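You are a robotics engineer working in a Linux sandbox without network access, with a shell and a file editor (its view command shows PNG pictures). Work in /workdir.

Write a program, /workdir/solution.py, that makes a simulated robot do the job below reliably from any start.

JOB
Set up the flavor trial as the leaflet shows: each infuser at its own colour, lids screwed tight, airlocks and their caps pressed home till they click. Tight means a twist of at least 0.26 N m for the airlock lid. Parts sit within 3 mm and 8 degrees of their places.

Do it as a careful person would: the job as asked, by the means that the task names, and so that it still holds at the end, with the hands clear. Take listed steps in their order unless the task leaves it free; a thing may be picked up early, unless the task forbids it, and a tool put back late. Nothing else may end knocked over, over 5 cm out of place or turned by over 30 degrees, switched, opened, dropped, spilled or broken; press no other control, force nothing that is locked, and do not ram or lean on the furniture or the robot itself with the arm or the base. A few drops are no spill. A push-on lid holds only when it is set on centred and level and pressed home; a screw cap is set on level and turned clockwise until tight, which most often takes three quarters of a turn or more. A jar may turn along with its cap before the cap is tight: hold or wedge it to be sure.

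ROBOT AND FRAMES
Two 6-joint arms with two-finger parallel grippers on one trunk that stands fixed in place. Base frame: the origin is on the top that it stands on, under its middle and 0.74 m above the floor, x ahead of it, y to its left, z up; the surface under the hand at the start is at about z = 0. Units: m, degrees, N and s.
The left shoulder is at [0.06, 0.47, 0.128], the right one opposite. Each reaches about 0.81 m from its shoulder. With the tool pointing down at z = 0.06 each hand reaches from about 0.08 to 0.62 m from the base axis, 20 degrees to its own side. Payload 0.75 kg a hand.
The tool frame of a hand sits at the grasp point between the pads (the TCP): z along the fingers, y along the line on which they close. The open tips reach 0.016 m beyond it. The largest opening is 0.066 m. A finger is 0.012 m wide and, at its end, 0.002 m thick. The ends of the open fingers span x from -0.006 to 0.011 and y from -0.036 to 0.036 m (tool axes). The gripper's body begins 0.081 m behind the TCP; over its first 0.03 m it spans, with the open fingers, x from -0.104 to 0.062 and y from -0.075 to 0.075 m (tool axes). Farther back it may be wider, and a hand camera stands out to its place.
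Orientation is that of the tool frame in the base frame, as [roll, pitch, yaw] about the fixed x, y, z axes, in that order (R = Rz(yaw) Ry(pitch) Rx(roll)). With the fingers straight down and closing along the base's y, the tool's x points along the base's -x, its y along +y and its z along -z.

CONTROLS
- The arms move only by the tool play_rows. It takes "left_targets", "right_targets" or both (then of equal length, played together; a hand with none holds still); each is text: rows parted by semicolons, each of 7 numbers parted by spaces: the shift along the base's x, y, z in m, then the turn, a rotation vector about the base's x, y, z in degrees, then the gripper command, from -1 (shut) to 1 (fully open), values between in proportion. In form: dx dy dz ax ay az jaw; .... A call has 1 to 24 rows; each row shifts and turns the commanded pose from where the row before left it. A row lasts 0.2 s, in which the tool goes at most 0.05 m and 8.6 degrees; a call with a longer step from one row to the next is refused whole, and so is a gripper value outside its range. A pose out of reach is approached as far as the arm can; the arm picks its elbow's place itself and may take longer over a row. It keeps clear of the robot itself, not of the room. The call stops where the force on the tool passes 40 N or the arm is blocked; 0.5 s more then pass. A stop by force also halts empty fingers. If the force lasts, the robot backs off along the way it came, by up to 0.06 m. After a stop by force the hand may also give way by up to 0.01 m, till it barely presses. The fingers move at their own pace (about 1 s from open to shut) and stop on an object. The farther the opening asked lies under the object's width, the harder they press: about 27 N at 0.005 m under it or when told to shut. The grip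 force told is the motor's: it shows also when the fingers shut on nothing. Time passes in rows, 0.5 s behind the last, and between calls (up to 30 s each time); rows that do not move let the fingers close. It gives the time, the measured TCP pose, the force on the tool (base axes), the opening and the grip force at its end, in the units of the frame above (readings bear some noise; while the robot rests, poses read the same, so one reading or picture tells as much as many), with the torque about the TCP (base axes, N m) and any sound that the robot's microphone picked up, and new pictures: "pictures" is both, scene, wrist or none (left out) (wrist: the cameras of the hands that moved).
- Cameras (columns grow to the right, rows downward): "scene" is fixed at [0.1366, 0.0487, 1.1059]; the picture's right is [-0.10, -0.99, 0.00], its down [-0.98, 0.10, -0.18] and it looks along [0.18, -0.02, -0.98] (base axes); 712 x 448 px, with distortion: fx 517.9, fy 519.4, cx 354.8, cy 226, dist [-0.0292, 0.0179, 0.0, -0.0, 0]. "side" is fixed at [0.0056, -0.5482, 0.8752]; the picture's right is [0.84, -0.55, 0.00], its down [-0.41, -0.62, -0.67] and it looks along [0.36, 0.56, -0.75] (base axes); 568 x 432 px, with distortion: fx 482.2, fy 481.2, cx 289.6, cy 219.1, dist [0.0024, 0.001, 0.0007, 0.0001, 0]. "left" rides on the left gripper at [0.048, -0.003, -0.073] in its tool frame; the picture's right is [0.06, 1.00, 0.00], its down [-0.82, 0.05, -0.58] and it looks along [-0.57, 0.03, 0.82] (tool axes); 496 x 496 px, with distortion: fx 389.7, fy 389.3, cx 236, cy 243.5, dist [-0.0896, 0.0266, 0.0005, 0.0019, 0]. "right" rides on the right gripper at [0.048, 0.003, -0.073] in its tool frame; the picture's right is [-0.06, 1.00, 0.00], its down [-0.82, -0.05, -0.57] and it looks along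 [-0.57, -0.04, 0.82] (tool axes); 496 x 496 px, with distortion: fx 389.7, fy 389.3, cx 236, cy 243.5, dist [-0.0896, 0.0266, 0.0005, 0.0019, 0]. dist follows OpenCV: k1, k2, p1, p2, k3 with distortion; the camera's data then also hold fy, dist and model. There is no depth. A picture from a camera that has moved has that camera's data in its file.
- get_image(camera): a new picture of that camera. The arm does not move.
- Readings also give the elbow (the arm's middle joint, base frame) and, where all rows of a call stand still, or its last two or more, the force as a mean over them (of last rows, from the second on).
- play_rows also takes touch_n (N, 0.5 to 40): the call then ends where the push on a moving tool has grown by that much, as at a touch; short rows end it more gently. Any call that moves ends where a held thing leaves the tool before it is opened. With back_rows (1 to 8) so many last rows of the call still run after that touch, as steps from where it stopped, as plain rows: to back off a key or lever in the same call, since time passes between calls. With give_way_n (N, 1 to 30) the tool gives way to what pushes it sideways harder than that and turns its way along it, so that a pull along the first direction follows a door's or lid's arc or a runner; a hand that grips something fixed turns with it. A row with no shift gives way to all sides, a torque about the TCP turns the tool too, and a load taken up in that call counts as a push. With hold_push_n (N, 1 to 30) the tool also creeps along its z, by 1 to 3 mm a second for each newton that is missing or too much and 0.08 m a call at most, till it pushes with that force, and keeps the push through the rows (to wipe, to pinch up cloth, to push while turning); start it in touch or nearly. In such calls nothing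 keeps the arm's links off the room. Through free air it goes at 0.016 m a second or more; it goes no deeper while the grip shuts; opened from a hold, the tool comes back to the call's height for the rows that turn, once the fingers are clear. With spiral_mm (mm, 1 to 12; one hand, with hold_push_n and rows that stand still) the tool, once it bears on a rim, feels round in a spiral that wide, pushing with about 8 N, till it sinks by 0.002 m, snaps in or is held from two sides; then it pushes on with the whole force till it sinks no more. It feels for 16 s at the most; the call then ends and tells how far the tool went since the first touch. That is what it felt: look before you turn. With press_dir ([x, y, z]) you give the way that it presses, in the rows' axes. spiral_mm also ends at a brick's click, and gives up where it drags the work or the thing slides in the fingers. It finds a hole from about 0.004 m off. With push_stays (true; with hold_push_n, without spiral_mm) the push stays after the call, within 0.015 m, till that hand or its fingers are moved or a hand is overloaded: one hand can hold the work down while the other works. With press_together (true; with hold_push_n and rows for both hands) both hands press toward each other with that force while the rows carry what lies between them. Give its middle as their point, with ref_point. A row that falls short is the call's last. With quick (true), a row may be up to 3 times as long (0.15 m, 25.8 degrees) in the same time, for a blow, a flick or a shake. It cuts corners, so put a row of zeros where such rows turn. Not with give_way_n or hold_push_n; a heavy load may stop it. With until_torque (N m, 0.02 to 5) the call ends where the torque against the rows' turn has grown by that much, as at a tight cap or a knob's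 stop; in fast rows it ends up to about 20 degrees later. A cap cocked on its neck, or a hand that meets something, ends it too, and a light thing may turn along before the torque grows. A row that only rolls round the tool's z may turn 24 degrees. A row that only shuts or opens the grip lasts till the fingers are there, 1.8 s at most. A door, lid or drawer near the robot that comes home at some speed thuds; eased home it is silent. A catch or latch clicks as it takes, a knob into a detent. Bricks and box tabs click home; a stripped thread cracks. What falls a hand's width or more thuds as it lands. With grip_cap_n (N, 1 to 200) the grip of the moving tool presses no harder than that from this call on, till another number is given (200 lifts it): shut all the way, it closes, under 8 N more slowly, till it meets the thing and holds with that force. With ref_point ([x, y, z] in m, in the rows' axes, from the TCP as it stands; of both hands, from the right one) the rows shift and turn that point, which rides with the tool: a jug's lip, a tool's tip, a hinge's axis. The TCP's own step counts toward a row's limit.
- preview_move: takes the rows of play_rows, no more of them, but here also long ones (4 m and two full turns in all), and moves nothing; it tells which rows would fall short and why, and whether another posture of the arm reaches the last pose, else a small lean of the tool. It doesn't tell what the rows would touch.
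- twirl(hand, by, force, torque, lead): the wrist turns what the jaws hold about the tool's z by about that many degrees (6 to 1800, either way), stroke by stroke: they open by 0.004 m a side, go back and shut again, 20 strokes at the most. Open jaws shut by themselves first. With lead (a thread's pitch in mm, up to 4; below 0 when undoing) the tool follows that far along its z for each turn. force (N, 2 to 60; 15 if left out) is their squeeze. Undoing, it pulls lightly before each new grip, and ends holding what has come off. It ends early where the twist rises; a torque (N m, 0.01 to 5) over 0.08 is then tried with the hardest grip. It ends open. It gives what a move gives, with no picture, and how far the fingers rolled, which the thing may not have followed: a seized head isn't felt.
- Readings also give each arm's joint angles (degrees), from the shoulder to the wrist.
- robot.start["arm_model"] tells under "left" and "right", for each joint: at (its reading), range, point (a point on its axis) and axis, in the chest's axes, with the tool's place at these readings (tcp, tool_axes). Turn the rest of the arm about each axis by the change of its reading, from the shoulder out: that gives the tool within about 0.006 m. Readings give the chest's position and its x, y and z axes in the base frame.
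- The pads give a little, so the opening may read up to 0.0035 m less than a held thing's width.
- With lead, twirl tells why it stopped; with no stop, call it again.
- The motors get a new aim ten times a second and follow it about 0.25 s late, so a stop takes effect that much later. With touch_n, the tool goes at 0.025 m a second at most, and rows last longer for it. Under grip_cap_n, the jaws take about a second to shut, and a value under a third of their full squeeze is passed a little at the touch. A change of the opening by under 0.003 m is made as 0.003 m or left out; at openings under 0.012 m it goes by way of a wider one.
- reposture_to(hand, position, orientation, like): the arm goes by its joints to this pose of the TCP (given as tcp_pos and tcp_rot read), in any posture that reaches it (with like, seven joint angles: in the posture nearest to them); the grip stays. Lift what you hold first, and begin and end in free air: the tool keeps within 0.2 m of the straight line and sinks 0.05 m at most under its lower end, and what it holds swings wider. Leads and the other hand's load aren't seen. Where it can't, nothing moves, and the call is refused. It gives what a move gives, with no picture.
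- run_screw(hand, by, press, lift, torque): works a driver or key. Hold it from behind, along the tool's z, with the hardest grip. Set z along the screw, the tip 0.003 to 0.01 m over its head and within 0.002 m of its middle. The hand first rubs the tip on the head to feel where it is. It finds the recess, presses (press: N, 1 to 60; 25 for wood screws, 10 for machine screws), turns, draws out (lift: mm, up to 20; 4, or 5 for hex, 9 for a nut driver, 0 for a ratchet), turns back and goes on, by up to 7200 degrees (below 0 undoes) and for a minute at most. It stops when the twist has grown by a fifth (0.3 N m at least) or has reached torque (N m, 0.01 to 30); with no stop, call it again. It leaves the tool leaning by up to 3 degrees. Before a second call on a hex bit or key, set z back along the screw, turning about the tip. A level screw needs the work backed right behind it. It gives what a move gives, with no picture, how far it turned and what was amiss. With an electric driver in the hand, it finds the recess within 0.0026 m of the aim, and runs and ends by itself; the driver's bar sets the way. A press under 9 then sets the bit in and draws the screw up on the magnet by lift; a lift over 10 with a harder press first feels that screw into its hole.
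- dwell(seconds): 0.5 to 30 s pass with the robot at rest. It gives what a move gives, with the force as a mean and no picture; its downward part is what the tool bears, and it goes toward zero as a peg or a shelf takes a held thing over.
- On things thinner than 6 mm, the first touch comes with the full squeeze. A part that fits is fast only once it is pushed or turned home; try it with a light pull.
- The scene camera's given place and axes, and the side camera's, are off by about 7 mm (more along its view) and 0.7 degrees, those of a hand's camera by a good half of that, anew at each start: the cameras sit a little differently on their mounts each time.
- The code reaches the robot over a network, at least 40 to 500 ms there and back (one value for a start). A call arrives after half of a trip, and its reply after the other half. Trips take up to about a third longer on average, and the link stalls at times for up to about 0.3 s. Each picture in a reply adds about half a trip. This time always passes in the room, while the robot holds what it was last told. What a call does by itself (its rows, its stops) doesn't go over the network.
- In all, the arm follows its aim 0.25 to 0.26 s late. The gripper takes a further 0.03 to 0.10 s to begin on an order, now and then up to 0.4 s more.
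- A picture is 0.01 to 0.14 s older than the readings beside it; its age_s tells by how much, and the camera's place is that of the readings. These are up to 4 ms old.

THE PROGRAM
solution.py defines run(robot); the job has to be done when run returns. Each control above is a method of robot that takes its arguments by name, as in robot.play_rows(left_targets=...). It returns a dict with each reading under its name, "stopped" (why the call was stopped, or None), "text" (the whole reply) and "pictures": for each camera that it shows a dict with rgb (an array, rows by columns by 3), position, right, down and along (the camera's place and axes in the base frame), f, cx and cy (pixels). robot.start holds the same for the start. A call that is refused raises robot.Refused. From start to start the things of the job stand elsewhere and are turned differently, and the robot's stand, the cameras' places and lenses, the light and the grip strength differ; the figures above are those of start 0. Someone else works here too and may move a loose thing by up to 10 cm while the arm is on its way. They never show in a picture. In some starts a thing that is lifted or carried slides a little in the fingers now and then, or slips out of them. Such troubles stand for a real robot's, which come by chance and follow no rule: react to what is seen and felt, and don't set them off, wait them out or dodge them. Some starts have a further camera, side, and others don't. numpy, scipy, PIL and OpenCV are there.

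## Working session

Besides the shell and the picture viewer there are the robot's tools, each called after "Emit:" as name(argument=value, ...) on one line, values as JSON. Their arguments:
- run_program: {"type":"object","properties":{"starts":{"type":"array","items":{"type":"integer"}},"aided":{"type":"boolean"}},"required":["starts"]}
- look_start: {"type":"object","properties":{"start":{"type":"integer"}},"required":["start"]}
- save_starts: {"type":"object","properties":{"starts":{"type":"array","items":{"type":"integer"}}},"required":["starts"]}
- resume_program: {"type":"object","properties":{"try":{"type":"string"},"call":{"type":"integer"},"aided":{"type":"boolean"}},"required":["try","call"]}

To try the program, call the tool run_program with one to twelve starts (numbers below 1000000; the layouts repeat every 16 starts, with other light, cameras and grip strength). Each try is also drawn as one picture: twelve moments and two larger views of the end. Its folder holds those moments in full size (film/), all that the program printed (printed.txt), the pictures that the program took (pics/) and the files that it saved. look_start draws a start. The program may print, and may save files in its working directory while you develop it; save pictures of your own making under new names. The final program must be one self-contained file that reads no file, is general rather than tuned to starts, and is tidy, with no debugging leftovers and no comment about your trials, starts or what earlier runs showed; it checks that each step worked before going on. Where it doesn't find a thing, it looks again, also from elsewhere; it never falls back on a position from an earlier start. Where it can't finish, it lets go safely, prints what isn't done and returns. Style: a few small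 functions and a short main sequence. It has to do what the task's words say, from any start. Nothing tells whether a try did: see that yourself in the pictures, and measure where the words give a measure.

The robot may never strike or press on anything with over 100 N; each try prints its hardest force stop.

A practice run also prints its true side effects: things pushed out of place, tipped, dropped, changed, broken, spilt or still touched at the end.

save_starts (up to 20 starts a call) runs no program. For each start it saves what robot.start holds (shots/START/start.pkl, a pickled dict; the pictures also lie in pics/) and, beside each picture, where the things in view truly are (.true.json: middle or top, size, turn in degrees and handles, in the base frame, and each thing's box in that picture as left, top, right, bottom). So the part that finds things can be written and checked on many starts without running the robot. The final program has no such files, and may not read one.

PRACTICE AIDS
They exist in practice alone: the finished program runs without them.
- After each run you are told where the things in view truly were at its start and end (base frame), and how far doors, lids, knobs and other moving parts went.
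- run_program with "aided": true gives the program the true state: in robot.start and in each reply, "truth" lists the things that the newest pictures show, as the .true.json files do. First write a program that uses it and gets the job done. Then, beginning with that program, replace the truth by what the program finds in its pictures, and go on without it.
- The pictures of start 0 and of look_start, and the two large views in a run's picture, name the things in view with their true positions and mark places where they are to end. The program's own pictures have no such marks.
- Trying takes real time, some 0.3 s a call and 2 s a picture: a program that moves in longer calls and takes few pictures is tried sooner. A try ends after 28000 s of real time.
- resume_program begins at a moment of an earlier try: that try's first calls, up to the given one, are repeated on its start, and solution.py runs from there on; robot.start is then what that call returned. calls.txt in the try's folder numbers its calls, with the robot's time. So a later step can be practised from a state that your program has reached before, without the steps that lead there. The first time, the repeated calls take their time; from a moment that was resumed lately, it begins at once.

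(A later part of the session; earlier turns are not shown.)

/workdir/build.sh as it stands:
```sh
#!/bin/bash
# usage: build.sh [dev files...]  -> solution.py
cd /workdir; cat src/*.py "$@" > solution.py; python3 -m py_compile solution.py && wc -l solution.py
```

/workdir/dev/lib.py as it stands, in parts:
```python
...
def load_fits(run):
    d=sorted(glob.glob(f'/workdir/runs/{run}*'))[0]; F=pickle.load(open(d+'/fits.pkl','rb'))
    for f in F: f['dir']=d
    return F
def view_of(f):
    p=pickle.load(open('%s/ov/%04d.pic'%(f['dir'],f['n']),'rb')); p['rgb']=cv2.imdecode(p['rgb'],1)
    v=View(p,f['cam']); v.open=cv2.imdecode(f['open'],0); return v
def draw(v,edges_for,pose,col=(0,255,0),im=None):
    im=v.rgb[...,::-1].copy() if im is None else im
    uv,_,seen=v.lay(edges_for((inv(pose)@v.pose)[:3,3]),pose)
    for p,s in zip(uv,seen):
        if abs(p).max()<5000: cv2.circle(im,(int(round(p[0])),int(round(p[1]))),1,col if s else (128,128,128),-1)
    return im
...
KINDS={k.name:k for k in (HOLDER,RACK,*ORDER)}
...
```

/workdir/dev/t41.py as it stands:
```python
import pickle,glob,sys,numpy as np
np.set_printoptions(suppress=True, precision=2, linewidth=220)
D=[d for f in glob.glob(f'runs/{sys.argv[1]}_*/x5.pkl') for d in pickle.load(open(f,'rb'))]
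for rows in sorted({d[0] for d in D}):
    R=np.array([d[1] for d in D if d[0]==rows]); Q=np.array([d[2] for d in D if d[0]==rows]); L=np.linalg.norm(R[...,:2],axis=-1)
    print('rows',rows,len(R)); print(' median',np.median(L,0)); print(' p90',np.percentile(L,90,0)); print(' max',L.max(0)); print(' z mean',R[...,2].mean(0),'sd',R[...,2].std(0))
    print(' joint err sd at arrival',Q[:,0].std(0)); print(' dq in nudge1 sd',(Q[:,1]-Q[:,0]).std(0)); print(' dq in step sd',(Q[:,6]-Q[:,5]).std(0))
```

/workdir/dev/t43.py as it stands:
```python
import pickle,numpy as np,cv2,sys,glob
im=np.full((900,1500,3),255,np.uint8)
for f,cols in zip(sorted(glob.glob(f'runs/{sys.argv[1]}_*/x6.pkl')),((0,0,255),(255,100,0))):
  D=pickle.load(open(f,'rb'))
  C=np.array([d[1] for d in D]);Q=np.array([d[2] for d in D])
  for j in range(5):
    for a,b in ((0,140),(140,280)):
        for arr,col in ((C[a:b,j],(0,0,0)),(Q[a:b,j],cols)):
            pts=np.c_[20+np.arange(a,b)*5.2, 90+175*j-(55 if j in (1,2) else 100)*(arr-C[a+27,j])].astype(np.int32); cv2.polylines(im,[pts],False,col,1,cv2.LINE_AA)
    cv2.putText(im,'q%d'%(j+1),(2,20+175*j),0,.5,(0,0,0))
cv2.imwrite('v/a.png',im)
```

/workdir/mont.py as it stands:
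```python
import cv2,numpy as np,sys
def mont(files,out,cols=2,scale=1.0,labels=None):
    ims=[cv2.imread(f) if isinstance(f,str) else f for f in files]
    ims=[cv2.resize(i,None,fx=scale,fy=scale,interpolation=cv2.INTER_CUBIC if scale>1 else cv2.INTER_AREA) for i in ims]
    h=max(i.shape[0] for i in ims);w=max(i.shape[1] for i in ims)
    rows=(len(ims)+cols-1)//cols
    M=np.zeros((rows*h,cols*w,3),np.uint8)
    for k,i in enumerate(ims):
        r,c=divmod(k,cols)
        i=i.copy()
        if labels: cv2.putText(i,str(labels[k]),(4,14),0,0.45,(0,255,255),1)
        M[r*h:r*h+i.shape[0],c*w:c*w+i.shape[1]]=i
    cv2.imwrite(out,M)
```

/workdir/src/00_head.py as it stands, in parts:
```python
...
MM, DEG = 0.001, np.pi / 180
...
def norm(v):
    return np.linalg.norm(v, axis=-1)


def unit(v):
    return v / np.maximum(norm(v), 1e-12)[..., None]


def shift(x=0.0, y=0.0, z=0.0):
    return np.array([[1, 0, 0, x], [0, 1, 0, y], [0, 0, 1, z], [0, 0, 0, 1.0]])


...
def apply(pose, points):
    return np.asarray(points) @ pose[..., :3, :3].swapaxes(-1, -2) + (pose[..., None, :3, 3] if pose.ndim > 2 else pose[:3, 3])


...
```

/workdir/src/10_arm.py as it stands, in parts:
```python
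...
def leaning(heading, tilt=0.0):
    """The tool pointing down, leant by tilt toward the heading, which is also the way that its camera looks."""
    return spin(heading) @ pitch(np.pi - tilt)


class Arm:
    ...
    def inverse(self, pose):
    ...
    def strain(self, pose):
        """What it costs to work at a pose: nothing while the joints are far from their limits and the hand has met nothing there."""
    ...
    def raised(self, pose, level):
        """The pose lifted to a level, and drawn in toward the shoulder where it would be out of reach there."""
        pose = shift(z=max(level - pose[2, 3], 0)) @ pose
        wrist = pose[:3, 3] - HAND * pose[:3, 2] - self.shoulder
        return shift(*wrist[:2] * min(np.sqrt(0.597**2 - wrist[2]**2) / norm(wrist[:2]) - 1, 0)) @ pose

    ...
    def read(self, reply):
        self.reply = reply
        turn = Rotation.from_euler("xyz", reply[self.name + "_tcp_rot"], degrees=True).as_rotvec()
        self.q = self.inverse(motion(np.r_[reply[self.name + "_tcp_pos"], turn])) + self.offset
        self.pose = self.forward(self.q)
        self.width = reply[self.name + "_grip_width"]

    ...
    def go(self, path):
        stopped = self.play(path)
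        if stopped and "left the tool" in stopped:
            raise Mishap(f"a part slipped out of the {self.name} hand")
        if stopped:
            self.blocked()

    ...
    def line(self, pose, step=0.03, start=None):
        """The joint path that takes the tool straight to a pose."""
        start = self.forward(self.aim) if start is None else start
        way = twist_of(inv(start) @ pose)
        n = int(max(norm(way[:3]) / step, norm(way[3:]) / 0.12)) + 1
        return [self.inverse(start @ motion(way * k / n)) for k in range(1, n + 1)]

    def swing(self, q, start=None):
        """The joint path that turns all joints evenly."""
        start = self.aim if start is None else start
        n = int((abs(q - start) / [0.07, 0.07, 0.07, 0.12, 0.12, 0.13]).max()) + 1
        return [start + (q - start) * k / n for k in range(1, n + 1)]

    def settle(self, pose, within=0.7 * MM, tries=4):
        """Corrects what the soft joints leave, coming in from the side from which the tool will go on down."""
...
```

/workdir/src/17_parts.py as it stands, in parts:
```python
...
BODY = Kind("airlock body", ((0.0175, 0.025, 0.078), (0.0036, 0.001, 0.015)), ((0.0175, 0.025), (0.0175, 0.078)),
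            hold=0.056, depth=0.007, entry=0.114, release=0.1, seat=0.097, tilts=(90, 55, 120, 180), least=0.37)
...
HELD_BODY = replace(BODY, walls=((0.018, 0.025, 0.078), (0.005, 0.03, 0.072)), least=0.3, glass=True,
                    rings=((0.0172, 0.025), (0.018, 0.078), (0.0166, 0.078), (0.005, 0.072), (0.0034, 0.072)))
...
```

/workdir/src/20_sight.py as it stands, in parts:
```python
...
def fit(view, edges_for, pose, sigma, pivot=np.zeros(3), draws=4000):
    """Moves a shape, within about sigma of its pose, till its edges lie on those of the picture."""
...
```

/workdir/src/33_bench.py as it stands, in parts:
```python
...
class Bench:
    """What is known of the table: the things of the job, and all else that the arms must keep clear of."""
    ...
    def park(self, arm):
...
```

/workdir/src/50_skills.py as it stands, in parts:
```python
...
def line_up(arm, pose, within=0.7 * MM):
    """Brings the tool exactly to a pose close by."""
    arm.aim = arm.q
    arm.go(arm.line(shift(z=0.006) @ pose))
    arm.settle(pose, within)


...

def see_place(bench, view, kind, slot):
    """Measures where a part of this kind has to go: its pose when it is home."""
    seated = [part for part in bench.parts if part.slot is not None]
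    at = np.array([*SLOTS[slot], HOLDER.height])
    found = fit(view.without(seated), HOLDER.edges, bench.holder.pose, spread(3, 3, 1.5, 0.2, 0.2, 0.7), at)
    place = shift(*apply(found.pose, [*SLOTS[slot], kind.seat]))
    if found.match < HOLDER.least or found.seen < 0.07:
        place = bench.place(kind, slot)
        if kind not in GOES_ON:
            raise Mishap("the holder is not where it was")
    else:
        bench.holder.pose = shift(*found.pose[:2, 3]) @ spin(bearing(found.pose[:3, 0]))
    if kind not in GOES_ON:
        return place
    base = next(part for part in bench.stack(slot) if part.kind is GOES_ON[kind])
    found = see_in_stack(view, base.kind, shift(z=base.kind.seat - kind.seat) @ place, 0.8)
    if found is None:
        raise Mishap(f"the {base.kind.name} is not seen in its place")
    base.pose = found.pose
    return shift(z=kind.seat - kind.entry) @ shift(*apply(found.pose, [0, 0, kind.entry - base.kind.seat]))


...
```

Emit:
run_program(starts=[48,49], aided=true)

```text
start 48: the program ran to its end; ended at 330 s after 289 calls; force stops 0; side effects: none; picture: runs/044_start48/film.png
truly, at the start (base frame, m): jar holder middle [0.33, 0.04, 0.017], turned -90.0 degrees; trial jar middle [0.13, 0.026, 0.048], turned -160.0 degrees; ginger infuser middle [0.456, 0.291, 0.024], turned 6.0 degrees; airlock bell middle [0.479, -0.149, 0.019], turned 88.0 degrees; trial jar middle [0.384, 0.421, 0.048], turned -169.0 degrees; berry infuser middle [0.279, 0.444, 0.024], turned 23.0 degrees; airlock bell middle [0.524, -0.013, 0.019], turned 76.0 degrees; trial jar middle [0.489, 0.406, 0.048], turned -41.0 degrees; mint infuser middle [0.343, 0.323, 0.024], turned -74.0 degrees; airlock bell middle [0.092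, -0.085, 0.019], turned 157.0 degrees; stick thermometer middle [0.455, -0.05, 0.067], turned -90.0 degrees; airlock lid middle [0.232, -0.248, 0.011], turned 132.0 degrees; airlock body middle [0.407, 0.162, 0.018], turned -157.0 degrees; airlock cap middle [0.235, 0.197, 0.006], turned 169.0 degrees; airlock lid middle [0.337, -0.193, 0.011], turned -29.0 degrees; airlock body middle [0.484, 0.2, 0.018], turned 142.0 degrees
truly, at the end (base frame, m): jar holder middle [0.33, 0.04, 0.017], turned -90.0 degrees; trial jar middle [0.13, 0.026, 0.048], turned -160.0 degrees; ginger infuser middle [0.456, 0.291, 0.024], turned 6.0 degrees; airlock bell middle [0.479, -0.149, 0.019], turned 88.0 degrees; trial jar middle [0.384, 0.421, 0.048], turned -169.0 degrees; berry infuser middle [0.279, 0.444, 0.024], turned 23.0 degrees; airlock bell middle [0.524, -0.013, 0.019], turned 76.0 degrees; trial jar middle [0.489, 0.406, 0.048], turned -41.0 degrees; mint infuser middle [0.343, 0.323, 0.024], turned -74.0 degrees; airlock bell middle [0.092, -0.085, 0.019], turned 157.0 degrees; stick thermometer middle [0.455, -0.05, 0.067], turned -90.0 degrees; airlock lid middle [0.232, -0.248, 0.011], turned 132.0 degrees; airlock body middle [0.407, 0.162, 0.018], turned -157.0 degrees; airlock cap middle [0.235, 0.197, 0.006], turned 169.0 degrees; airlock lid middle [0.337, -0.193, 0.011], turned -29.0 degrees; airlock body middle [0.484, 0.2, 0.018], turned 142.0 degrees

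start 49: the program ran to its end; ended at 255 s after 290 calls; force stops 0; side effects: none; picture: runs/044_start49/film.png
truly, at the start (base frame, m): jar holder middle [0.315, -0.015, 0.017], turned -86.0 degrees; trial jar middle [0.149, 0.249, 0.048], turned -17.0 degrees; ginger infuser middle [0.465, 0.281, 0.024], turned -133.0 degrees; airlock bell middle [0.337, -0.379, 0.019], turned -133.0 degrees; trial jar middle [0.285, 0.253, 0.048], turned 98.0 degrees; berry infuser middle [0.188, 0.359, 0.024], turned -174.0 degrees; airlock bell middle [0.279, -0.304, 0.019], turned -22.0 degrees; trial jar middle [0.384, 0.24, 0.048], turned -78.0 degrees; mint infuser middle [0.286, 0.352, 0.024], turned -90.0 degrees; airlock bell middle [0.45, -0.264, 0.019], turned -107.0 degrees; stick thermometer middle [0.405, -0.1, 0.067], turned -90.0 degrees; airlock lid middle [0.178, -0.232, 0.011], turned 15.0 degrees; airlock body middle [0.476, 0.148, 0.018], turned -61.0 degrees; airlock cap middle [0.112, 0.1, 0.006], turned 139.0 degrees; airlock lid middle [0.305, -0.238, 0.011], turned -90.0 degrees; airlock body middle [0.488, -0.069, 0.018], turned -17.0 degrees
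truly, at the end (base frame, m): jar holder middle [0.315, -0.015, 0.017], turned -86.0 degrees; trial jar middle [0.149, 0.249, 0.048], turned -17.0 degrees; ginger infuser middle [0.465, 0.281, 0.024], turned -133.0 degrees; airlock bell middle [0.337, -0.379, 0.019], turned -133.0 degrees; trial jar middle [0.285, 0.253, 0.048], turned 98.0 degrees; berry infuser middle [0.188, 0.359, 0.024], turned -174.0 degrees; airlock bell middle [0.279, -0.304, 0.019], turned -22.0 degrees; trial jar middle [0.384, 0.24, 0.048], turned -78.0 degrees; mint infuser middle [0.286, 0.352, 0.024], turned -90.0 degrees; airlock bell middle [0.45, -0.264, 0.019], turned -107.0 degrees; stick thermometer middle [0.405, -0.1, 0.067], turned -90.0 degrees; airlock lid middle [0.178, -0.232, 0.011], turned 15.0 degrees; airlock body middle [0.476, 0.148, 0.018], turned -61.0 degrees; airlock cap middle [0.112, 0.1, 0.006], turned 139.0 degrees; airlock lid middle [0.305, -0.238, 0.011], turned -90.0 degrees; airlock body middle [0.488, -0.069, 0.018], turned -17.0 degrees
```

```bash
cd /workdir && python3 dev/t43.py 044
```

```text
(no output)
```

View /workdir/v/a.png

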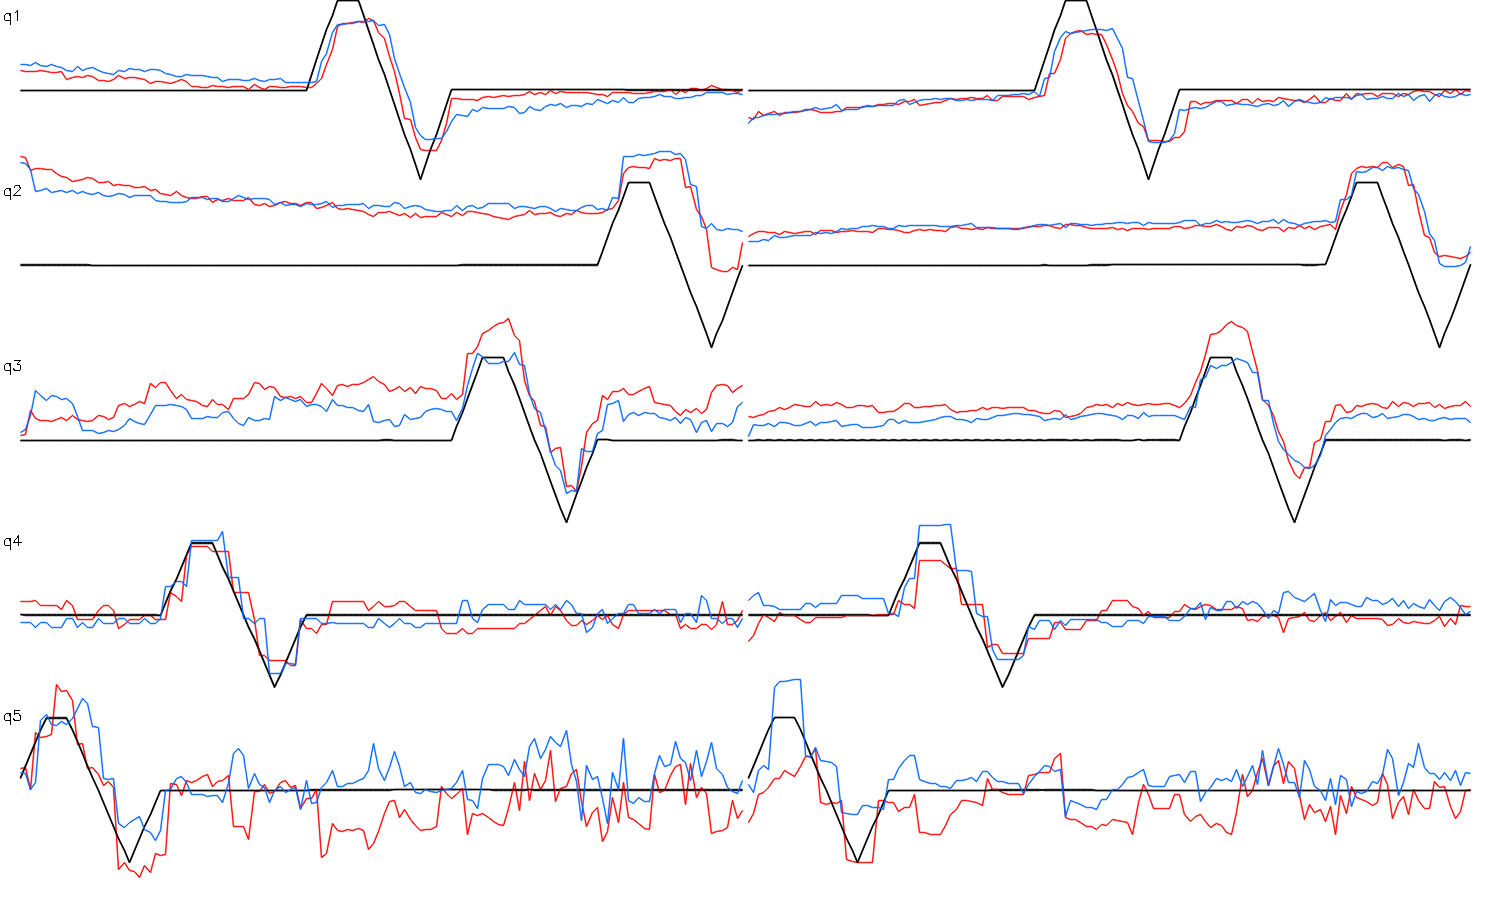

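```bash
cd /workdir
cat > dev/t44.py <<'E'
import re,glob,sys,collections
for kind in ('jar','infuser','lid','airlock body','airlock bell','airlock cap','thermometer'):
    out=[]
    for f in sorted(glob.glob(f'runs/{sys.argv[1]}_*/dev.txt')):
        cur=None;n=0;o=''
        for l in open(f):
            if '=== advance' in l or 'END' in l:
                if n: o+=' %d'%n
                cur=l.split('advance ')[-1].rsplit(' t ',1)[0]; n=0
            if cur==kind and '] lower ->' in l: n+=1
        out.append(o.strip())
    print(kind,' | '.join(out))
E
python3 dev/t44.py 040; grep -h "lower ->" runs/040_start48/dev.txt | cut -c1-230 | sed 's/lower -> None//'
```

```text
jar 1 1 1 | 1 1 2 | 2 1 1 | 4 1 1 | 2 1 1 | 1 1 6 1 | 1 1 2 | 1 1 1 2
infuser 1 1 1 | 1 1 1 | 1 1 1 | 1 1 1 | 1 1 6 6 6 6 6 6 | 1 1 1 | 1 1 1 | 1 1 1
lid 1 2 6 | 1 1 1 | 1 | 1 1 2 |  | 1 1 2 | 1 1 1 | 4 2
airlock body 1 1 1 | 1 1 1 |  |  |  | 1 1 1 | 1 6 4 1 | 
airlock bell 1 1 1 | 1 1 |  |  |  | 1 | 1 1 | 
airlock cap 1 1 1 |  |  |  |  |  |  | 
thermometer 1 |  |  |  |  |  |  | 
[104]  s(-0.0,2.6,-5.2) s(-0.1,-2.2,3.0) s(0.5,-1.0,2.1) s(-0.4,-0.5,-0.1) 34(-0.9,-0.1,0.4|0) 29(-0.8,-0.6,1.2|2) 25(-0.4,-0.2,1.9|3) 20(-0.3,-0.2,0.2|3) 15(-0.4,-0.1,1.4|3) 11(-0.3,0.1,0.9|2) 6(-0.4,-0.2,0.9|2)
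[129]  s(0.2,0.3,-1.4) 34(0.2,0.1,0.6|3) 29(0.1,0.5,0.6|3) 25(-0.1,0.5,-0.0|3) 20(0.2,0.3,-0.1|3) 15(0.2,0.3,1.1|3) 11(0.4,-0.0,0.3|4) 6(0.0,0.4,2.3|8)
[162]  s(0.5,-0.5,2.5) s(-0.6,-0.2,1.3) s(1.0,1.3,2.3) s(0.6,-1.0,1.4) 34(0.4,-0.1,0.3|0) 29(-0.6,-0.5,-2.2|2) 25(-0.4,0.0,-1.0|2) 20(-0.8,-0.5,-1.6|3) 15(-0.6,-0.1,-1.7|3) 11(-0.5,0.0,-1.4|2) 6(-0.3,0.1,2.1|11)
[193]  s(4.0,0.2,1.6) s(-1.7,-0.9,-3.0) s(0.7,1.1,-2.2) s(0.5,-0.6,1.8) 104(-0.4,-0.5,2.6|3) 99(-0.8,-0.1,1.1|3) 94(-0.4,-0.5,2.4|3) 90(-0.3,-0.6,1.4|4) 85(-0.6,-0.7,1.5|4) 81(-0.9,-0.0,0.3|4) 76(-1.2,0.7,0.1|4)
[223]  s(2.9,-1.7,1.2) s(-0.3,0.6,-1.2) s(-0.5,-0.7,0.0) s(-0.2,-0.2,-0.4) 104(-0.1,-0.4,-0.3|4) 99(-0.4,-0.7,-0.8|3) 94(-0.7,-0.1,-1.3|3) 90(-0.6,-0.3,-0.6|4) 85(-1.4,0.5,-1.3|4) 81(-1.6,0.4,-0.1|3) 76(-1.1,-0.1,0.2|
[253]  s(-1.6,-1.4,-0.7) s(0.9,1.0,-5.1) s(0.6,0.7,-2.9) s(0.6,-0.5,-0.6) 104(-0.0,-1.3,-0.7|3) 99(-0.8,-0.5,-0.4|3) 94(-1.1,-0.4,-0.6|2) 90(-0.9,-0.2,0.7|3) 85(-0.8,-0.6,2.0|2) 81(-0.8,-0.6,2.4|2) 76(-0.8,-0.4,0.3|1)
[283]  s(-0.5,0.7,2.6) s(1.0,-0.3,1.2) s(0.4,0.4,3.3) s(0.2,-0.8,-0.2) 106(-0.3,-0.2,-0.8|3) 103(-0.0,0.2,-0.3|4) 100(-0.4,0.3,0.2|7) 96(-0.4,0.3,3.6|12)
[366]  s(-1.1,1.9,-1.7) s(1.3,-0.5,-3.0) s(0.1,-0.7,2.2) s(0.0,1.0,4.2) 106(-2.2,0.3,2.2|3) 103(-1.6,1.5,4.7|7)
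[377]  s(-1.8,1.4,-0.5) s(0.5,0.0,-0.3) 106(-0.5,-0.7,-1.5|3) 103(0.0,0.2,0.3|5) 100(0.2,-0.6,0.1|6) 96(0.3,0.6,3.8|8)
[473]  s(-2.0,0.8,2.6) s(-1.6,-1.2,-8.1) s(1.2,-0.0,-0.3) s(1.0,1.6,-1.3) 106(-0.1,2.1,-0.6|3) 103(0.2,2.8,3.3|5) 100(0.2,2.8,6.8|7)
[485]  s(-1.5,-0.3,0.1) s(1.6,-0.3,7.3) s(0.1,-1.3,0.6) s(0.2,-0.4,5.9) 106(-0.9,-0.3,2.7|3) 103(-1.3,-0.5,2.8|3) 100(-1.0,-0.4,4.0|3)
[497]  s(4.2,0.6,-4.9) s(-2.8,-0.1,10.6) s(-1.0,0.2,5.7) s(1.4,1.6,5.3) 106(0.2,1.1,2.3|4) 103(0.2,2.0,3.2|6) 100(0.5,2.5,4.3|6)
[509]  s(-1.5,1.0,0.6) s(-0.3,-1.2,-1.3) s(0.1,-0.9,-1.8) s(0.3,1.1,1.9) 106(-0.2,0.9,1.3|4) 103(-0.0,1.7,2.4|4) 100(0.3,2.4,6.4|7)
[519]  s(-1.1,1.7,-0.6) s(0.7,-0.5,-2.1) s(0.5,0.4,-0.4) 106(-0.7,0.6,1.4|3) 103(-0.5,1.5,4.5|6)
[532]  s(0.6,-0.1,-2.5) s(-0.3,1.1,0.8) s(0.0,-0.4,-2.2) s(-0.3,-0.2,0.0) 106(-0.6,-0.8,-0.7|2) 103(-0.6,-0.3,2.6|4) 100(-0.9,-0.4,3.1|3) 96(-0.6,-0.1,6.6|5)
[621]  s(2.7,0.3,1.2) s(-1.2,-1.2,1.0) s(0.4,-0.3,0.5) 114(-0.5,-0.2,0.3|3) 110(-0.4,-0.8,0.1|3) 106(0.0,-0.7,-0.5|3) 102(-0.1,-0.1,-0.2|4) 98(-0.3,-0.1,-0.5|4)
[663]  s(2.4,1.5,-0.8) s(-1.7,-2.7,-1.4) s(0.6,-0.6,-0.7) s(-0.0,0.5,-1.4) 114(-0.1,1.0,-1.0|3) 110(-0.0,0.1,2.7|6) 106(-0.9,-0.2,2.0|4) 102(-0.9,0.0,0.8|3) 98(-0.5,-0.2,1.8|4)
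[710]  s(1.1,-3.0,2.0) s(-0.9,1.9,0.2) s(0.1,-1.0,-0.3) s(0.8,-0.3,1.3) 114(-0.0,-1.1,-0.4|4) 110(0.5,-0.2,1.2|5) 106(0.5,0.3,0.6|5) 102(0.3,0.2,0.6|4) 98(0.3,0.6,1.3|5)
[755]  s(0.2,-1.2,-1.3) s(0.7,-0.1,-0.9) s(-0.3,-0.0,-0.9) 175(0.5,-0.6,-0.7|4) 171(-0.2,-0.7,-1.0|5) 166(-0.3,-1.1,-0.2|4) 162(-0.4,-1.1,-0.5|4) 158(-0.5,-0.8,-0.0|4)
[784]  s(-1.4,-0.4,-0.1) s(0.6,0.5,-0.4) s(-0.9,0.9,1.4) s(0.2,0.0,2.1) 175(-0.4,-0.1,-0.9|4) 171(-0.4,0.2,-1.5|6) 166(-0.6,-0.0,-0.7|4) 162(-0.9,-0.4,-0.9|4) 158(-1.1,-0.9,-1.0|4)
[816]  s(1.8,0.7,0.2) s(0.3,1.3,0.5) s(-0.2,-0.7,1.1) s(0.2,-0.4,-0.9) 175(-0.8,-1.0,-1.3|4) 171(-0.9,-0.9,-1.6|4) 166(-0.6,-1.2,-0.6|4) 162(-0.7,-1.1,-1.2|4) 158(-0.5,-0.8,-1.6|4)
[840]  s(2.5,0.2,1.0) s(0.2,0.6,-0.2) 175(0.1,-0.2,-0.2|4) 170(-0.5,0.5,-1.4|5) 166(-0.2,-0.4,1.1|8)
[878]  s(-0.5,1.1,0.3) s(1.2,0.4,1.2) s(0.9,2.3,-0.1) s(-0.9,-0.7,1.1) 175(-1.7,-0.6,0.5|4) 170(-1.5,-0.7,1.1|8) 166(-1.7,-0.8,2.4|11)
[919]  s(2.0,-0.5,0.2) s(-0.1,0.8,-1.3) s(0.8,0.5,-1.2) s(0.4,0.8,-0.7) 175(-0.3,0.4,-1.7|4) 170(-0.7,-0.4,1.4|4) 166(-0.8,0.0,2.1|4)
[967]  s(0.4,-1.3,2.2) s(-0.2,0.9,2.0) s(-0.6,0.3,1.8) s(1.0,0.3,1.4) 34(-0.4,0.3,1.1|4) 29(-0.4,0.7,1.4|4) 25(-0.7,0.1,0.1|4) 20(-0.7,0.1,-0.6|3) 15(-0.5,0.2,1.0|3) 11(-0.4,1.6,3.2|11) 6(-0.6,2.1,7.9|13)
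```

```bash
cd /workdir && cat > dev/x5.py <<'E'


def run(robot):
    import pickle
    open('/workdir/dev/cfg.json').read()
    rng = np.random.default_rng(int(robot.start['left_tcp_pos'][0] * 1e4)); out = []
    b = Bench(robot); arms = b.arms
    for a in arms: b.park(a)
    for arm in arms:
        for k in range(7):
            while True:
                pose = shift(rng.uniform(.28, .38), -arm.sign * rng.uniform(-.04, .16), .16) @ leaning(rng.uniform(-3, 3), rng.choice([0, 12, -12, -24, 24, -42, -55]) * DEG)
                if arm.strain(pose) < 2 and arm.strain(shift(z=.04) @ pose) < 4: break
            E = lambda p: (arm.pose - p)[:3, 3] * 1000
            at = lambda z: shift(z=z) @ pose
            for gain in rng.permutation([0, .4, .7, 1.0]):
                peek = shift(*rng.uniform(-.03, .03, 2), .03) @ pose
                if arm.strain(peek) > 50: peek = at(.03)
                if arm.parked: arm.go(arm.swing(arm.inverse(arm.raised(peek, .25)))); arm.aim = arm.q
                arm.go(arm.swing(arm.inverse(peek))); rec = []; n0 = 0
                if gain == 0:
                    line_up(arm, at(.005)); rec += [E(at(.005))] * 5
                    for z in (0, -.0035, -.007): arm.go(arm.line(at(z), .003)); rec.append(E(at(z)))
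                else:
                    arm.aim = arm.q; arm.go(arm.line(at(.024)) + arm.line(at(.0175), start=at(.024))); rec.append(E(at(.0175))); lead = np.zeros(3)
                    for i, z in enumerate(np.arange(.014, -.008, -.0035)):
                        lead -= (gain if i else 1) * rec[-1] / 1000 * [1, 1, 0] * (z > -.001)
                        arm.go([arm.inverse(shift(*lead) @ at(z))]); rec.append(E(at(z)))
                out.append((gain, np.array(rec), np.zeros((8, 6))))
        b.park(arm)
    pickle.dump(out, open('x5.pkl', 'wb'))
E
./build.sh dev/x5.py; sed -i '/joint err sd/d' dev/t41.py
```

```text
1392 solution.py
```

Emit:
run_program(starts=[48,53,58], aided=true)

```text
start 48: the program ran to its end; ended at 737 s after 523 calls; force stops 0; side effects: none; picture: runs/045_start48/film.png
truly, at the start (base frame, m): jar holder middle [0.33, 0.04, 0.017], turned -90.0 degrees; trial jar middle [0.13, 0.026, 0.048], turned -160.0 degrees; ginger infuser middle [0.456, 0.291, 0.024], turned 6.0 degrees; airlock bell middle [0.479, -0.149, 0.019], turned 88.0 degrees; trial jar middle [0.384, 0.421, 0.048], turned -169.0 degrees; berry infuser middle [0.279, 0.444, 0.024], turned 23.0 degrees; airlock bell middle [0.524, -0.013, 0.019], turned 76.0 degrees; trial jar middle [0.489, 0.406, 0.048], turned -41.0 degrees; mint infuser middle [0.343, 0.323, 0.024], turned -74.0 degrees; airlock bell middle [0.092, -0.085, 0.019], turned 157.0 degrees; stick thermometer middle [0.455, -0.05, 0.067], turned -90.0 degrees; airlock lid middle [0.232, -0.248, 0.011], turned 132.0 degrees; airlock body middle [0.407, 0.162, 0.018], turned -157.0 degrees; airlock cap middle [0.235, 0.197, 0.006], turned 169.0 degrees; airlock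 lid middle [0.337, -0.193, 0.011], turned -29.0 degrees; airlock body middle [0.484, 0.2, 0.018], turned 142.0 degrees
truly, at the end (base frame, m): jar holder middle [0.33, 0.04, 0.017], turned -90.0 degrees; trial jar middle [0.13, 0.026, 0.048], turned -160.0 degrees; ginger infuser middle [0.456, 0.291, 0.024], turned 6.0 degrees; airlock bell middle [0.479, -0.149, 0.019], turned 88.0 degrees; trial jar middle [0.384, 0.421, 0.048], turned -169.0 degrees; berry infuser middle [0.279, 0.444, 0.024], turned 23.0 degrees; airlock bell middle [0.524, -0.013, 0.019], turned 76.0 degrees; trial jar middle [0.489, 0.406, 0.048], turned -41.0 degrees; mint infuser middle [0.343, 0.323, 0.024], turned -74.0 degrees; airlock bell middle [0.092, -0.085, 0.019], turned 157.0 degrees; stick thermometer middle [0.455, -0.05, 0.067], turned -90.0 degrees; airlock lid middle [0.232, -0.248, 0.011], turned 132.0 degrees; airlock body middle [0.407, 0.162, 0.018], turned -157.0 degrees; airlock cap middle [0.235, 0.197, 0.006], turned 169.0 degrees; airlock lid middle [0.337, -0.193, 0.011], turned -29.0 degrees; airlock body middle [0.484, 0.2, 0.018], turned 142.0 degrees

start 53: the program ran to its end; ended at 571 s after 510 calls; force stops 0; side effects: none; picture: runs/045_start53/film.png
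truly, at the start (base frame, m): jar holder middle [0.325, 0.024, 0.017], turned -95.0 degrees; trial jar middle [0.281, 0.271, 0.048], turned 16.0 degrees; ginger infuser middle [0.51, 0.406, 0.024], turned -179.0 degrees; airlock bell middle [0.582, -0.334, 0.019], turned 178.0 degrees; trial jar middle [0.064, 0.26, 0.048], turned -54.0 degrees; berry infuser middle [0.175, 0.33, 0.024], turned -79.0 degrees; airlock bell middle [0.29, -0.35, 0.019], turned -145.0 degrees; trial jar middle [0.172, 0.245, 0.048], turned -88.0 degrees; mint infuser middle [0.49, 0.281, 0.024], turned 171.0 degrees; airlock bell middle [0.44, -0.107, 0.019], turned -106.0 degrees; stick thermometer middle [0.42, -0.047, 0.067], turned -94.0 degrees; airlock lid middle [0.281, -0.204, 0.011], turned -94.0 degrees; airlock body middle [0.512, 0.01, 0.018], turned 40.0 degrees; airlock cap middle [0.221, 0.11, 0.006], turned 168.0 degrees; airlock lid middle [0.365, -0.192, 0.011], turned -86.0 degrees; airlock body middle [0.533, 0.186, 0.018], turned -136.0 degrees
truly, at the end (base frame, m): jar holder middle [0.325, 0.024, 0.017], turned -95.0 degrees; trial jar middle [0.281, 0.271, 0.048], turned 16.0 degrees; ginger infuser middle [0.51, 0.406, 0.024], turned -179.0 degrees; airlock bell middle [0.582, -0.334, 0.019], turned 178.0 degrees; trial jar middle [0.064, 0.26, 0.048], turned -54.0 degrees; berry infuser middle [0.175, 0.33, 0.024], turned -79.0 degrees; airlock bell middle [0.29, -0.35, 0.019], turned -145.0 degrees; trial jar middle [0.172, 0.245, 0.048], turned -88.0 degrees; mint infuser middle [0.49, 0.281, 0.024], turned 171.0 degrees; airlock bell middle [0.44, -0.107, 0.019], turned -106.0 degrees; stick thermometer middle [0.42, -0.047, 0.067], turned -94.0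 degrees; airlock lid middle [0.281, -0.204, 0.011], turned -94.0 degrees; airlock body middle [0.512, 0.01, 0.018], turned 40.0 degrees; airlock cap middle [0.221, 0.11, 0.006], turned 168.0 degrees; airlock lid middle [0.365, -0.192, 0.011], turned -86.0 degrees; airlock body middle [0.533, 0.186, 0.018], turned -136.0 degrees

start 58: the program ran to its end; ended at 540 s after 514 calls; force stops 0; side effects: none; picture: runs/045_start58/film.png
truly, at the start (base frame, m): jar holder middle [0.359, 0.054, 0.017], turned -95.0 degrees; trial jar middle [0.138, 0.222, 0.048], turned -179.0 degrees; ginger infuser middle [0.496, 0.319, 0.024], turned -126.0 degrees; airlock bell middle [0.059, -0.136, 0.019], turned 97.0 degrees; trial jar middle [0.583, 0.243, 0.048], turned -53.0 degrees; berry infuser middle [0.242, 0.306, 0.024], turned -81.0 degrees; airlock bell middle [0.148, -0.295, 0.019], turned -78.0 degrees; trial jar middle [0.395, 0.336, 0.048], turned -30.0 degrees; mint infuser middle [0.343, 0.461, 0.024], turned -98.0 degrees; airlock bell middle [0.354, -0.302, 0.019], turned -6.0 degrees; stick thermometer middle [0.48, -0.018, 0.067], turned -89.0 degrees; airlock lid middle [0.252, -0.219, 0.011], turned 149.0 degrees; airlock body middle [0.521, -0.109, 0.018], turned 176.0 degrees; airlock cap middle [0.147, 0.072, 0.006], turned 10.0 degrees; airlock lid middle [0.344, -0.208, 0.011], turned -99.0 degrees; airlock body middle [0.431, -0.18, 0.018], turned 166.0 degrees
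truly, at the end (base frame, m): jar holder middle [0.359, 0.054, 0.017], turned -95.0 degrees; trial jar middle [0.138, 0.222, 0.048], turned -179.0 degrees; ginger infuser middle [0.496, 0.319, 0.024], turned -126.0 degrees; airlock bell middle [0.059, -0.136, 0.019], turned 97.0 degrees; trial jar middle [0.583, 0.243, 0.048], turned -53.0 degrees; berry infuser middle [0.242, 0.306, 0.024], turned -81.0 degrees; airlock bell middle [0.148, -0.295, 0.019], turned -78.0 degrees; trial jar middle [0.395, 0.336, 0.048], turned -30.0 degrees; mint infuser middle [0.343, 0.461, 0.024], turned -98.0 degrees; airlock bell middle [0.354, -0.302, 0.019], turned -6.0 degrees; stick thermometer middle [0.48, -0.018, 0.067], turned -89.0 degrees; airlock lid middle [0.252, -0.219, 0.011], turned 149.0 degrees; airlock body middle [0.521, -0.109, 0.018], turned 176.0 degrees; airlock cap middle [0.147, 0.072, 0.006], turned 10.0 degrees; airlock lid middle [0.344, -0.208, 0.011], turned -99.0 degrees; airlock body middle [0.431, -0.18, 0.018], turned 166.0 degrees
```

```bash
cd /workdir && python3 dev/t41.py 045
```

```text
rows 0.0 42
 median [0.38 0.38 0.38 0.38 0.38 0.66 0.76 0.94]
 p90 [0.85 0.85 0.85 0.85 0.85 1.16 1.42 1.53]
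 max [1.73 1.73 1.73 1.73 1.73 1.94 2.06 2.3 ]
 z mean [ 0.42  0.42  0.42  0.42  0.42 -0.08 -0.07 -0.15] sd [0.95 0.95 0.95 0.95 0.95 1.02 1.18 1.19]
rows 0.4 42
 median [1.67 0.91 0.87 0.81 0.62 0.77 0.69 0.83]
 p90 [3.58 2.66 2.53 1.52 1.06 1.18 1.07 1.18]
 max [5.13 4.83 3.56 3.12 1.59 1.59 1.87 1.39]
 z mean [-0.13 -0.09  0.21  0.39  0.46  0.5   0.51  0.77] sd [3.15 2.7  2.66 2.36 2.47 2.36 2.34 2.22]
rows 0.7 42
 median [1.73 1.11 0.77 0.58 0.58 0.7  0.68 0.73]
 p90 [3.4  2.97 1.71 1.28 1.23 1.28 1.19 1.41]
 max [5.12 4.74 1.99 2.6  3.03 2.35 2.34 2.52]
 z mean [-1.03 -0.55  0.01  0.08  0.02  0.52  0.68  0.71] sd [3.83 3.13 2.85 2.8  2.99 2.87 2.47 2.54]
rows 1.0 42
 median [2.41 1.61 1.05 0.7  0.77 0.89 0.91 0.86]
 p90 [4.66 3.98 2.22 1.48 1.58 1.43 1.41 1.4 ]
 max [7.04 6.33 2.86 1.61 1.92 2.77 2.52 2.62]
 z mean [0.31 0.03 0.4  0.76 0.7  0.83 1.01 1.17] sd [4.27 3.38 2.9  2.56 2.55 2.41 2.47 2.27]
```

```bash
cd /workdir
cat > dev/t45.py <<'E'
exec(open('/workdir/dev/lib.py').read())
ims=[];lab=[]
for run,n in (('040_start58',631),('040_start58',721),('040_start48',None),('040_start57',None),('040_start49',None),('040_start49',-1)):
    F=[f for f in load_fits(run) if f['who']=='see_held' and f['kind']=='airlock body' and (n is None or n<0 or f['n']==n)]
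    f=F[-2 if n==-1 else 0]; v=view_of(f); im=draw(v,HELD_BODY.edges,f['pose']); im=draw(v,BODY.edges,f['prior'],(255,0,0),im)
    ims.append(im[::-1,::-1].copy()); lab.append('%s %d %.2f'%(run[-2:],f['n'],f['match']))
mont(ims,'v/a.png',cols=3,scale=1.1,labels=lab)
E
python3 dev/t45.py
```

```text
(no output)
```

View /workdir/v/a.png

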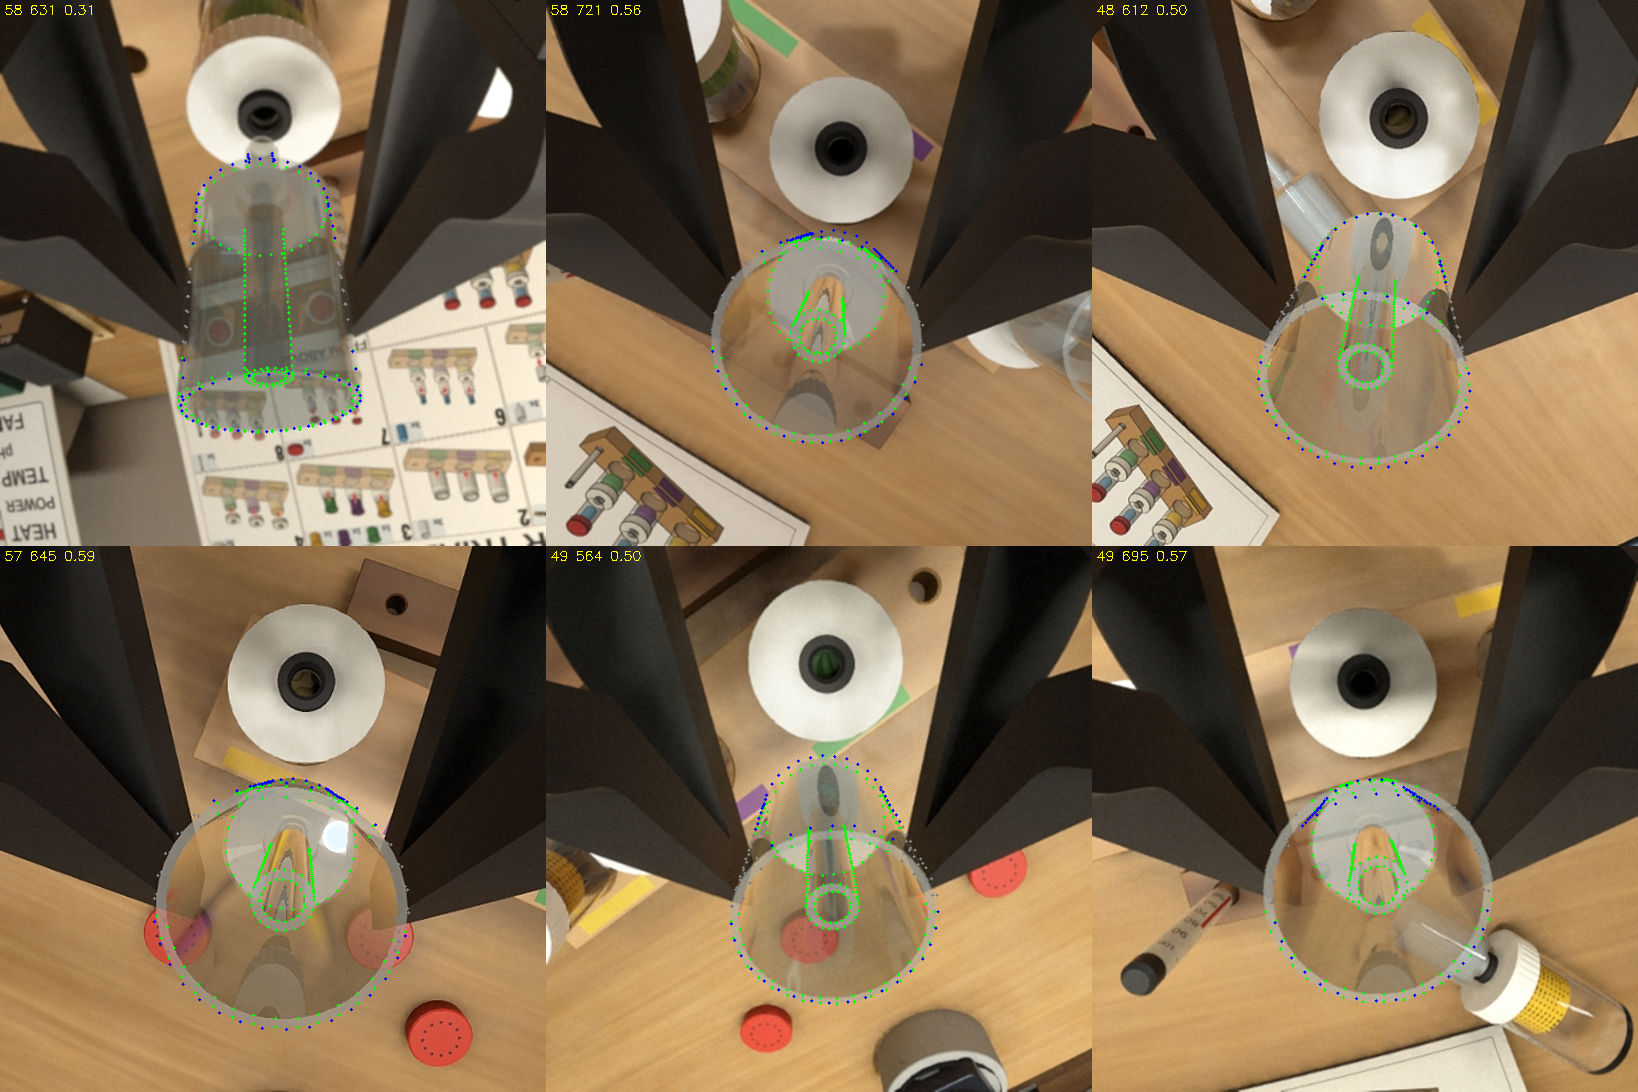

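```bash
cd /workdir && cat > dev/t46.py <<'E'
exec(open('/workdir/dev/lib.py').read())
import re
C=[]
for d in sorted(glob.glob('runs/03[4-7]_*')+glob.glob('runs/040_*')):
    try: F=load_fits(d[5:])
    except Exception: continue
    last=-99
    for i,f in enumerate(F):
        if f['who']=='see_held' and f['kind']=='airlock body' and f['truth'] and f['pose'][2,2]>.9:
            G=[g for g in F[i:i+4] if g['n']==f['n'] and g['who']=='see_place' and g['kind'] in('lid','holder')]
            if len(G)<2 or norm(np.array(f['truth']['centre'])-apply(f['pose'],[0,0,.039]))>.02: continue
            first=f['n']-last>20; last=f['n']
            if not first: continue
            g=G[1] if G[1]['truth'] and norm(np.array(G[1]['truth']['centre'])-G[1]['pose'][:3,3])<.03 else G[0]
            if g['match']<.4 or not g['truth']: continue
            k=KINDS[g['kind']]; common=apply(g['pose'],[0,0,k.height/2])-g['truth']['centre']
            C.append((d[5:],f,common,view_of(f)))
R=lambda **k: replace(HELD_BODY,**k)
W=HELD_BODY.walls
V={'prior':None,'now':HELD_BODY,'inner':R(walls=W+((.0166,.027,.078),)),'r176':R(walls=((.0176,.025,.078),W[1])),'stem':R(walls=W+((.0166,.027,.078),(.0038,.001,.013)),rings=HELD_BODY.rings)}
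out={k:[] for k in V}
for d,f,common,v in C:
    eye=(inv(f['prior'])@v.pose)[:3,3]; s='%s %d view %3.0f'%(d,f['n'],np.degrees(np.arctan2(norm(eye[:2]),eye[2]-.06)))
    for k,m in V.items():
        r=fit(v,m.edges,f['prior'],f['sigma'],f['pivot']) if m else None; p=r.pose if m else f['prior']
        e=(apply(p,[0,0,.039])-f['truth']['centre']-common)*1000; out[k].append(norm(e[:2]))
        s+=' | %s %4.1f %4.1f t%.1f %.2f'%(k,e[:2]@unit((v.pose-p)[:2,3]),e[2],np.degrees(np.arccos(min(p[2,2],1))),r.match if m else 0)
    print(s,'T',f['truth']['tilt'])
print({k:(round(np.mean(x),2),round(np.max(x),1)) for k,x in out.items()})
E
python3 dev/t46.py
```

```text
037_start34 633 view  19 | prior  0.3  3.3 t18.8 0.00 | now  0.0  0.7 t18.0 0.45 | inner  0.0  0.7 t18.0 0.44 | r176 -0.0  0.4 t17.6 0.47 | stem  0.0  0.7 t18.0 0.40 T 18
037_start34 745 view  27 | prior  2.0  1.2 t0.3 0.00 | now  0.1 -1.0 t0.7 0.50 | inner  0.2 -1.0 t0.7 0.47 | r176 -0.0 -1.1 t0.9 0.49 | stem  0.2 -1.0 t0.7 0.42 T 1
040_start48 612 view  29 | prior  1.3  3.3 t0.4 0.00 | now  1.0  1.1 t1.3 0.50 | inner  1.3  1.3 t1.7 0.48 | r176  1.4  1.3 t1.7 0.50 | stem  1.3  1.3 t1.6 0.49 T 1
040_start48 653 view  12 | prior  0.2  3.3 t0.1 0.00 | now -0.6  0.1 t0.7 0.59 | inner -0.6  0.1 t0.8 0.52 | r176  0.3  0.7 t0.5 0.57 | stem -0.7  0.2 t1.2 0.49 T 1
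040_start49 609 view  43 | prior  0.3  1.7 t0.1 0.00 | now -1.4 -0.2 t0.8 0.45 | inner -0.7  0.1 t1.2 0.45 | r176 -0.6  0.2 t1.2 0.46 | stem -0.6  0.1 t1.2 0.41 T 1
040_start49 695 view  15 | prior -0.5 -1.8 t0.2 0.00 | now -0.2 -0.0 t2.1 0.57 | inner -0.2 -0.1 t2.0 0.53 | r176  0.4  0.2 t1.3 0.55 | stem -0.2 -0.0 t2.0 0.50 T 2
040_start57 645 view  14 | prior  2.3  3.8 t0.5 0.00 | now  1.7  1.2 t0.6 0.59 | inner  1.7  1.2 t0.7 0.57 | r176  1.5  1.1 t0.5 0.58 | stem  1.7  1.2 t0.7 0.54 T 1
040_start57 692 view  29 | prior  0.4  1.6 t0.1 0.00 | now -0.8 -0.5 t0.5 0.55 | inner -0.8 -0.5 t0.5 0.53 | r176  0.4  0.0 t1.5 0.55 | stem -0.8 -0.5 t0.5 0.52 T 1
040_start58 631 view  62 | prior -2.1 -1.0 t0.2 0.00 | now -3.9 -1.6 t1.7 0.31 | inner -4.9 -2.0 t1.5 0.31 | r176 -3.8 -1.5 t0.9 0.31 | stem -0.7 -0.8 t0.5 0.31 T 1
040_start58 721 view  13 | prior  0.2  4.9 t0.4 0.00 | now -1.8  1.9 t1.5 0.56 | inner -1.8  1.9 t1.5 0.51 | r176 -1.5  2.2 t1.4 0.58 | stem -1.8  1.9 t0.9 0.47 T 2
040_start58 820 view  11 | prior  0.8  3.5 t0.3 0.00 | now  0.1  0.3 t1.0 0.65 | inner  0.1  0.3 t1.1 0.61 | r176  0.8  0.7 t1.6 0.61 | stem  0.1  0.3 t1.2 0.58 T 1
{'prior': (np.float64(1.28), np.float64(2.5)), 'now': (np.float64(1.46), np.float64(3.9)), 'inner': (np.float64(1.5), np.float64(4.9)), 'r176': (np.float64(1.31), np.float64(3.9)), 'stem': (np.float64(1.1), np.float64(1.9))}
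```

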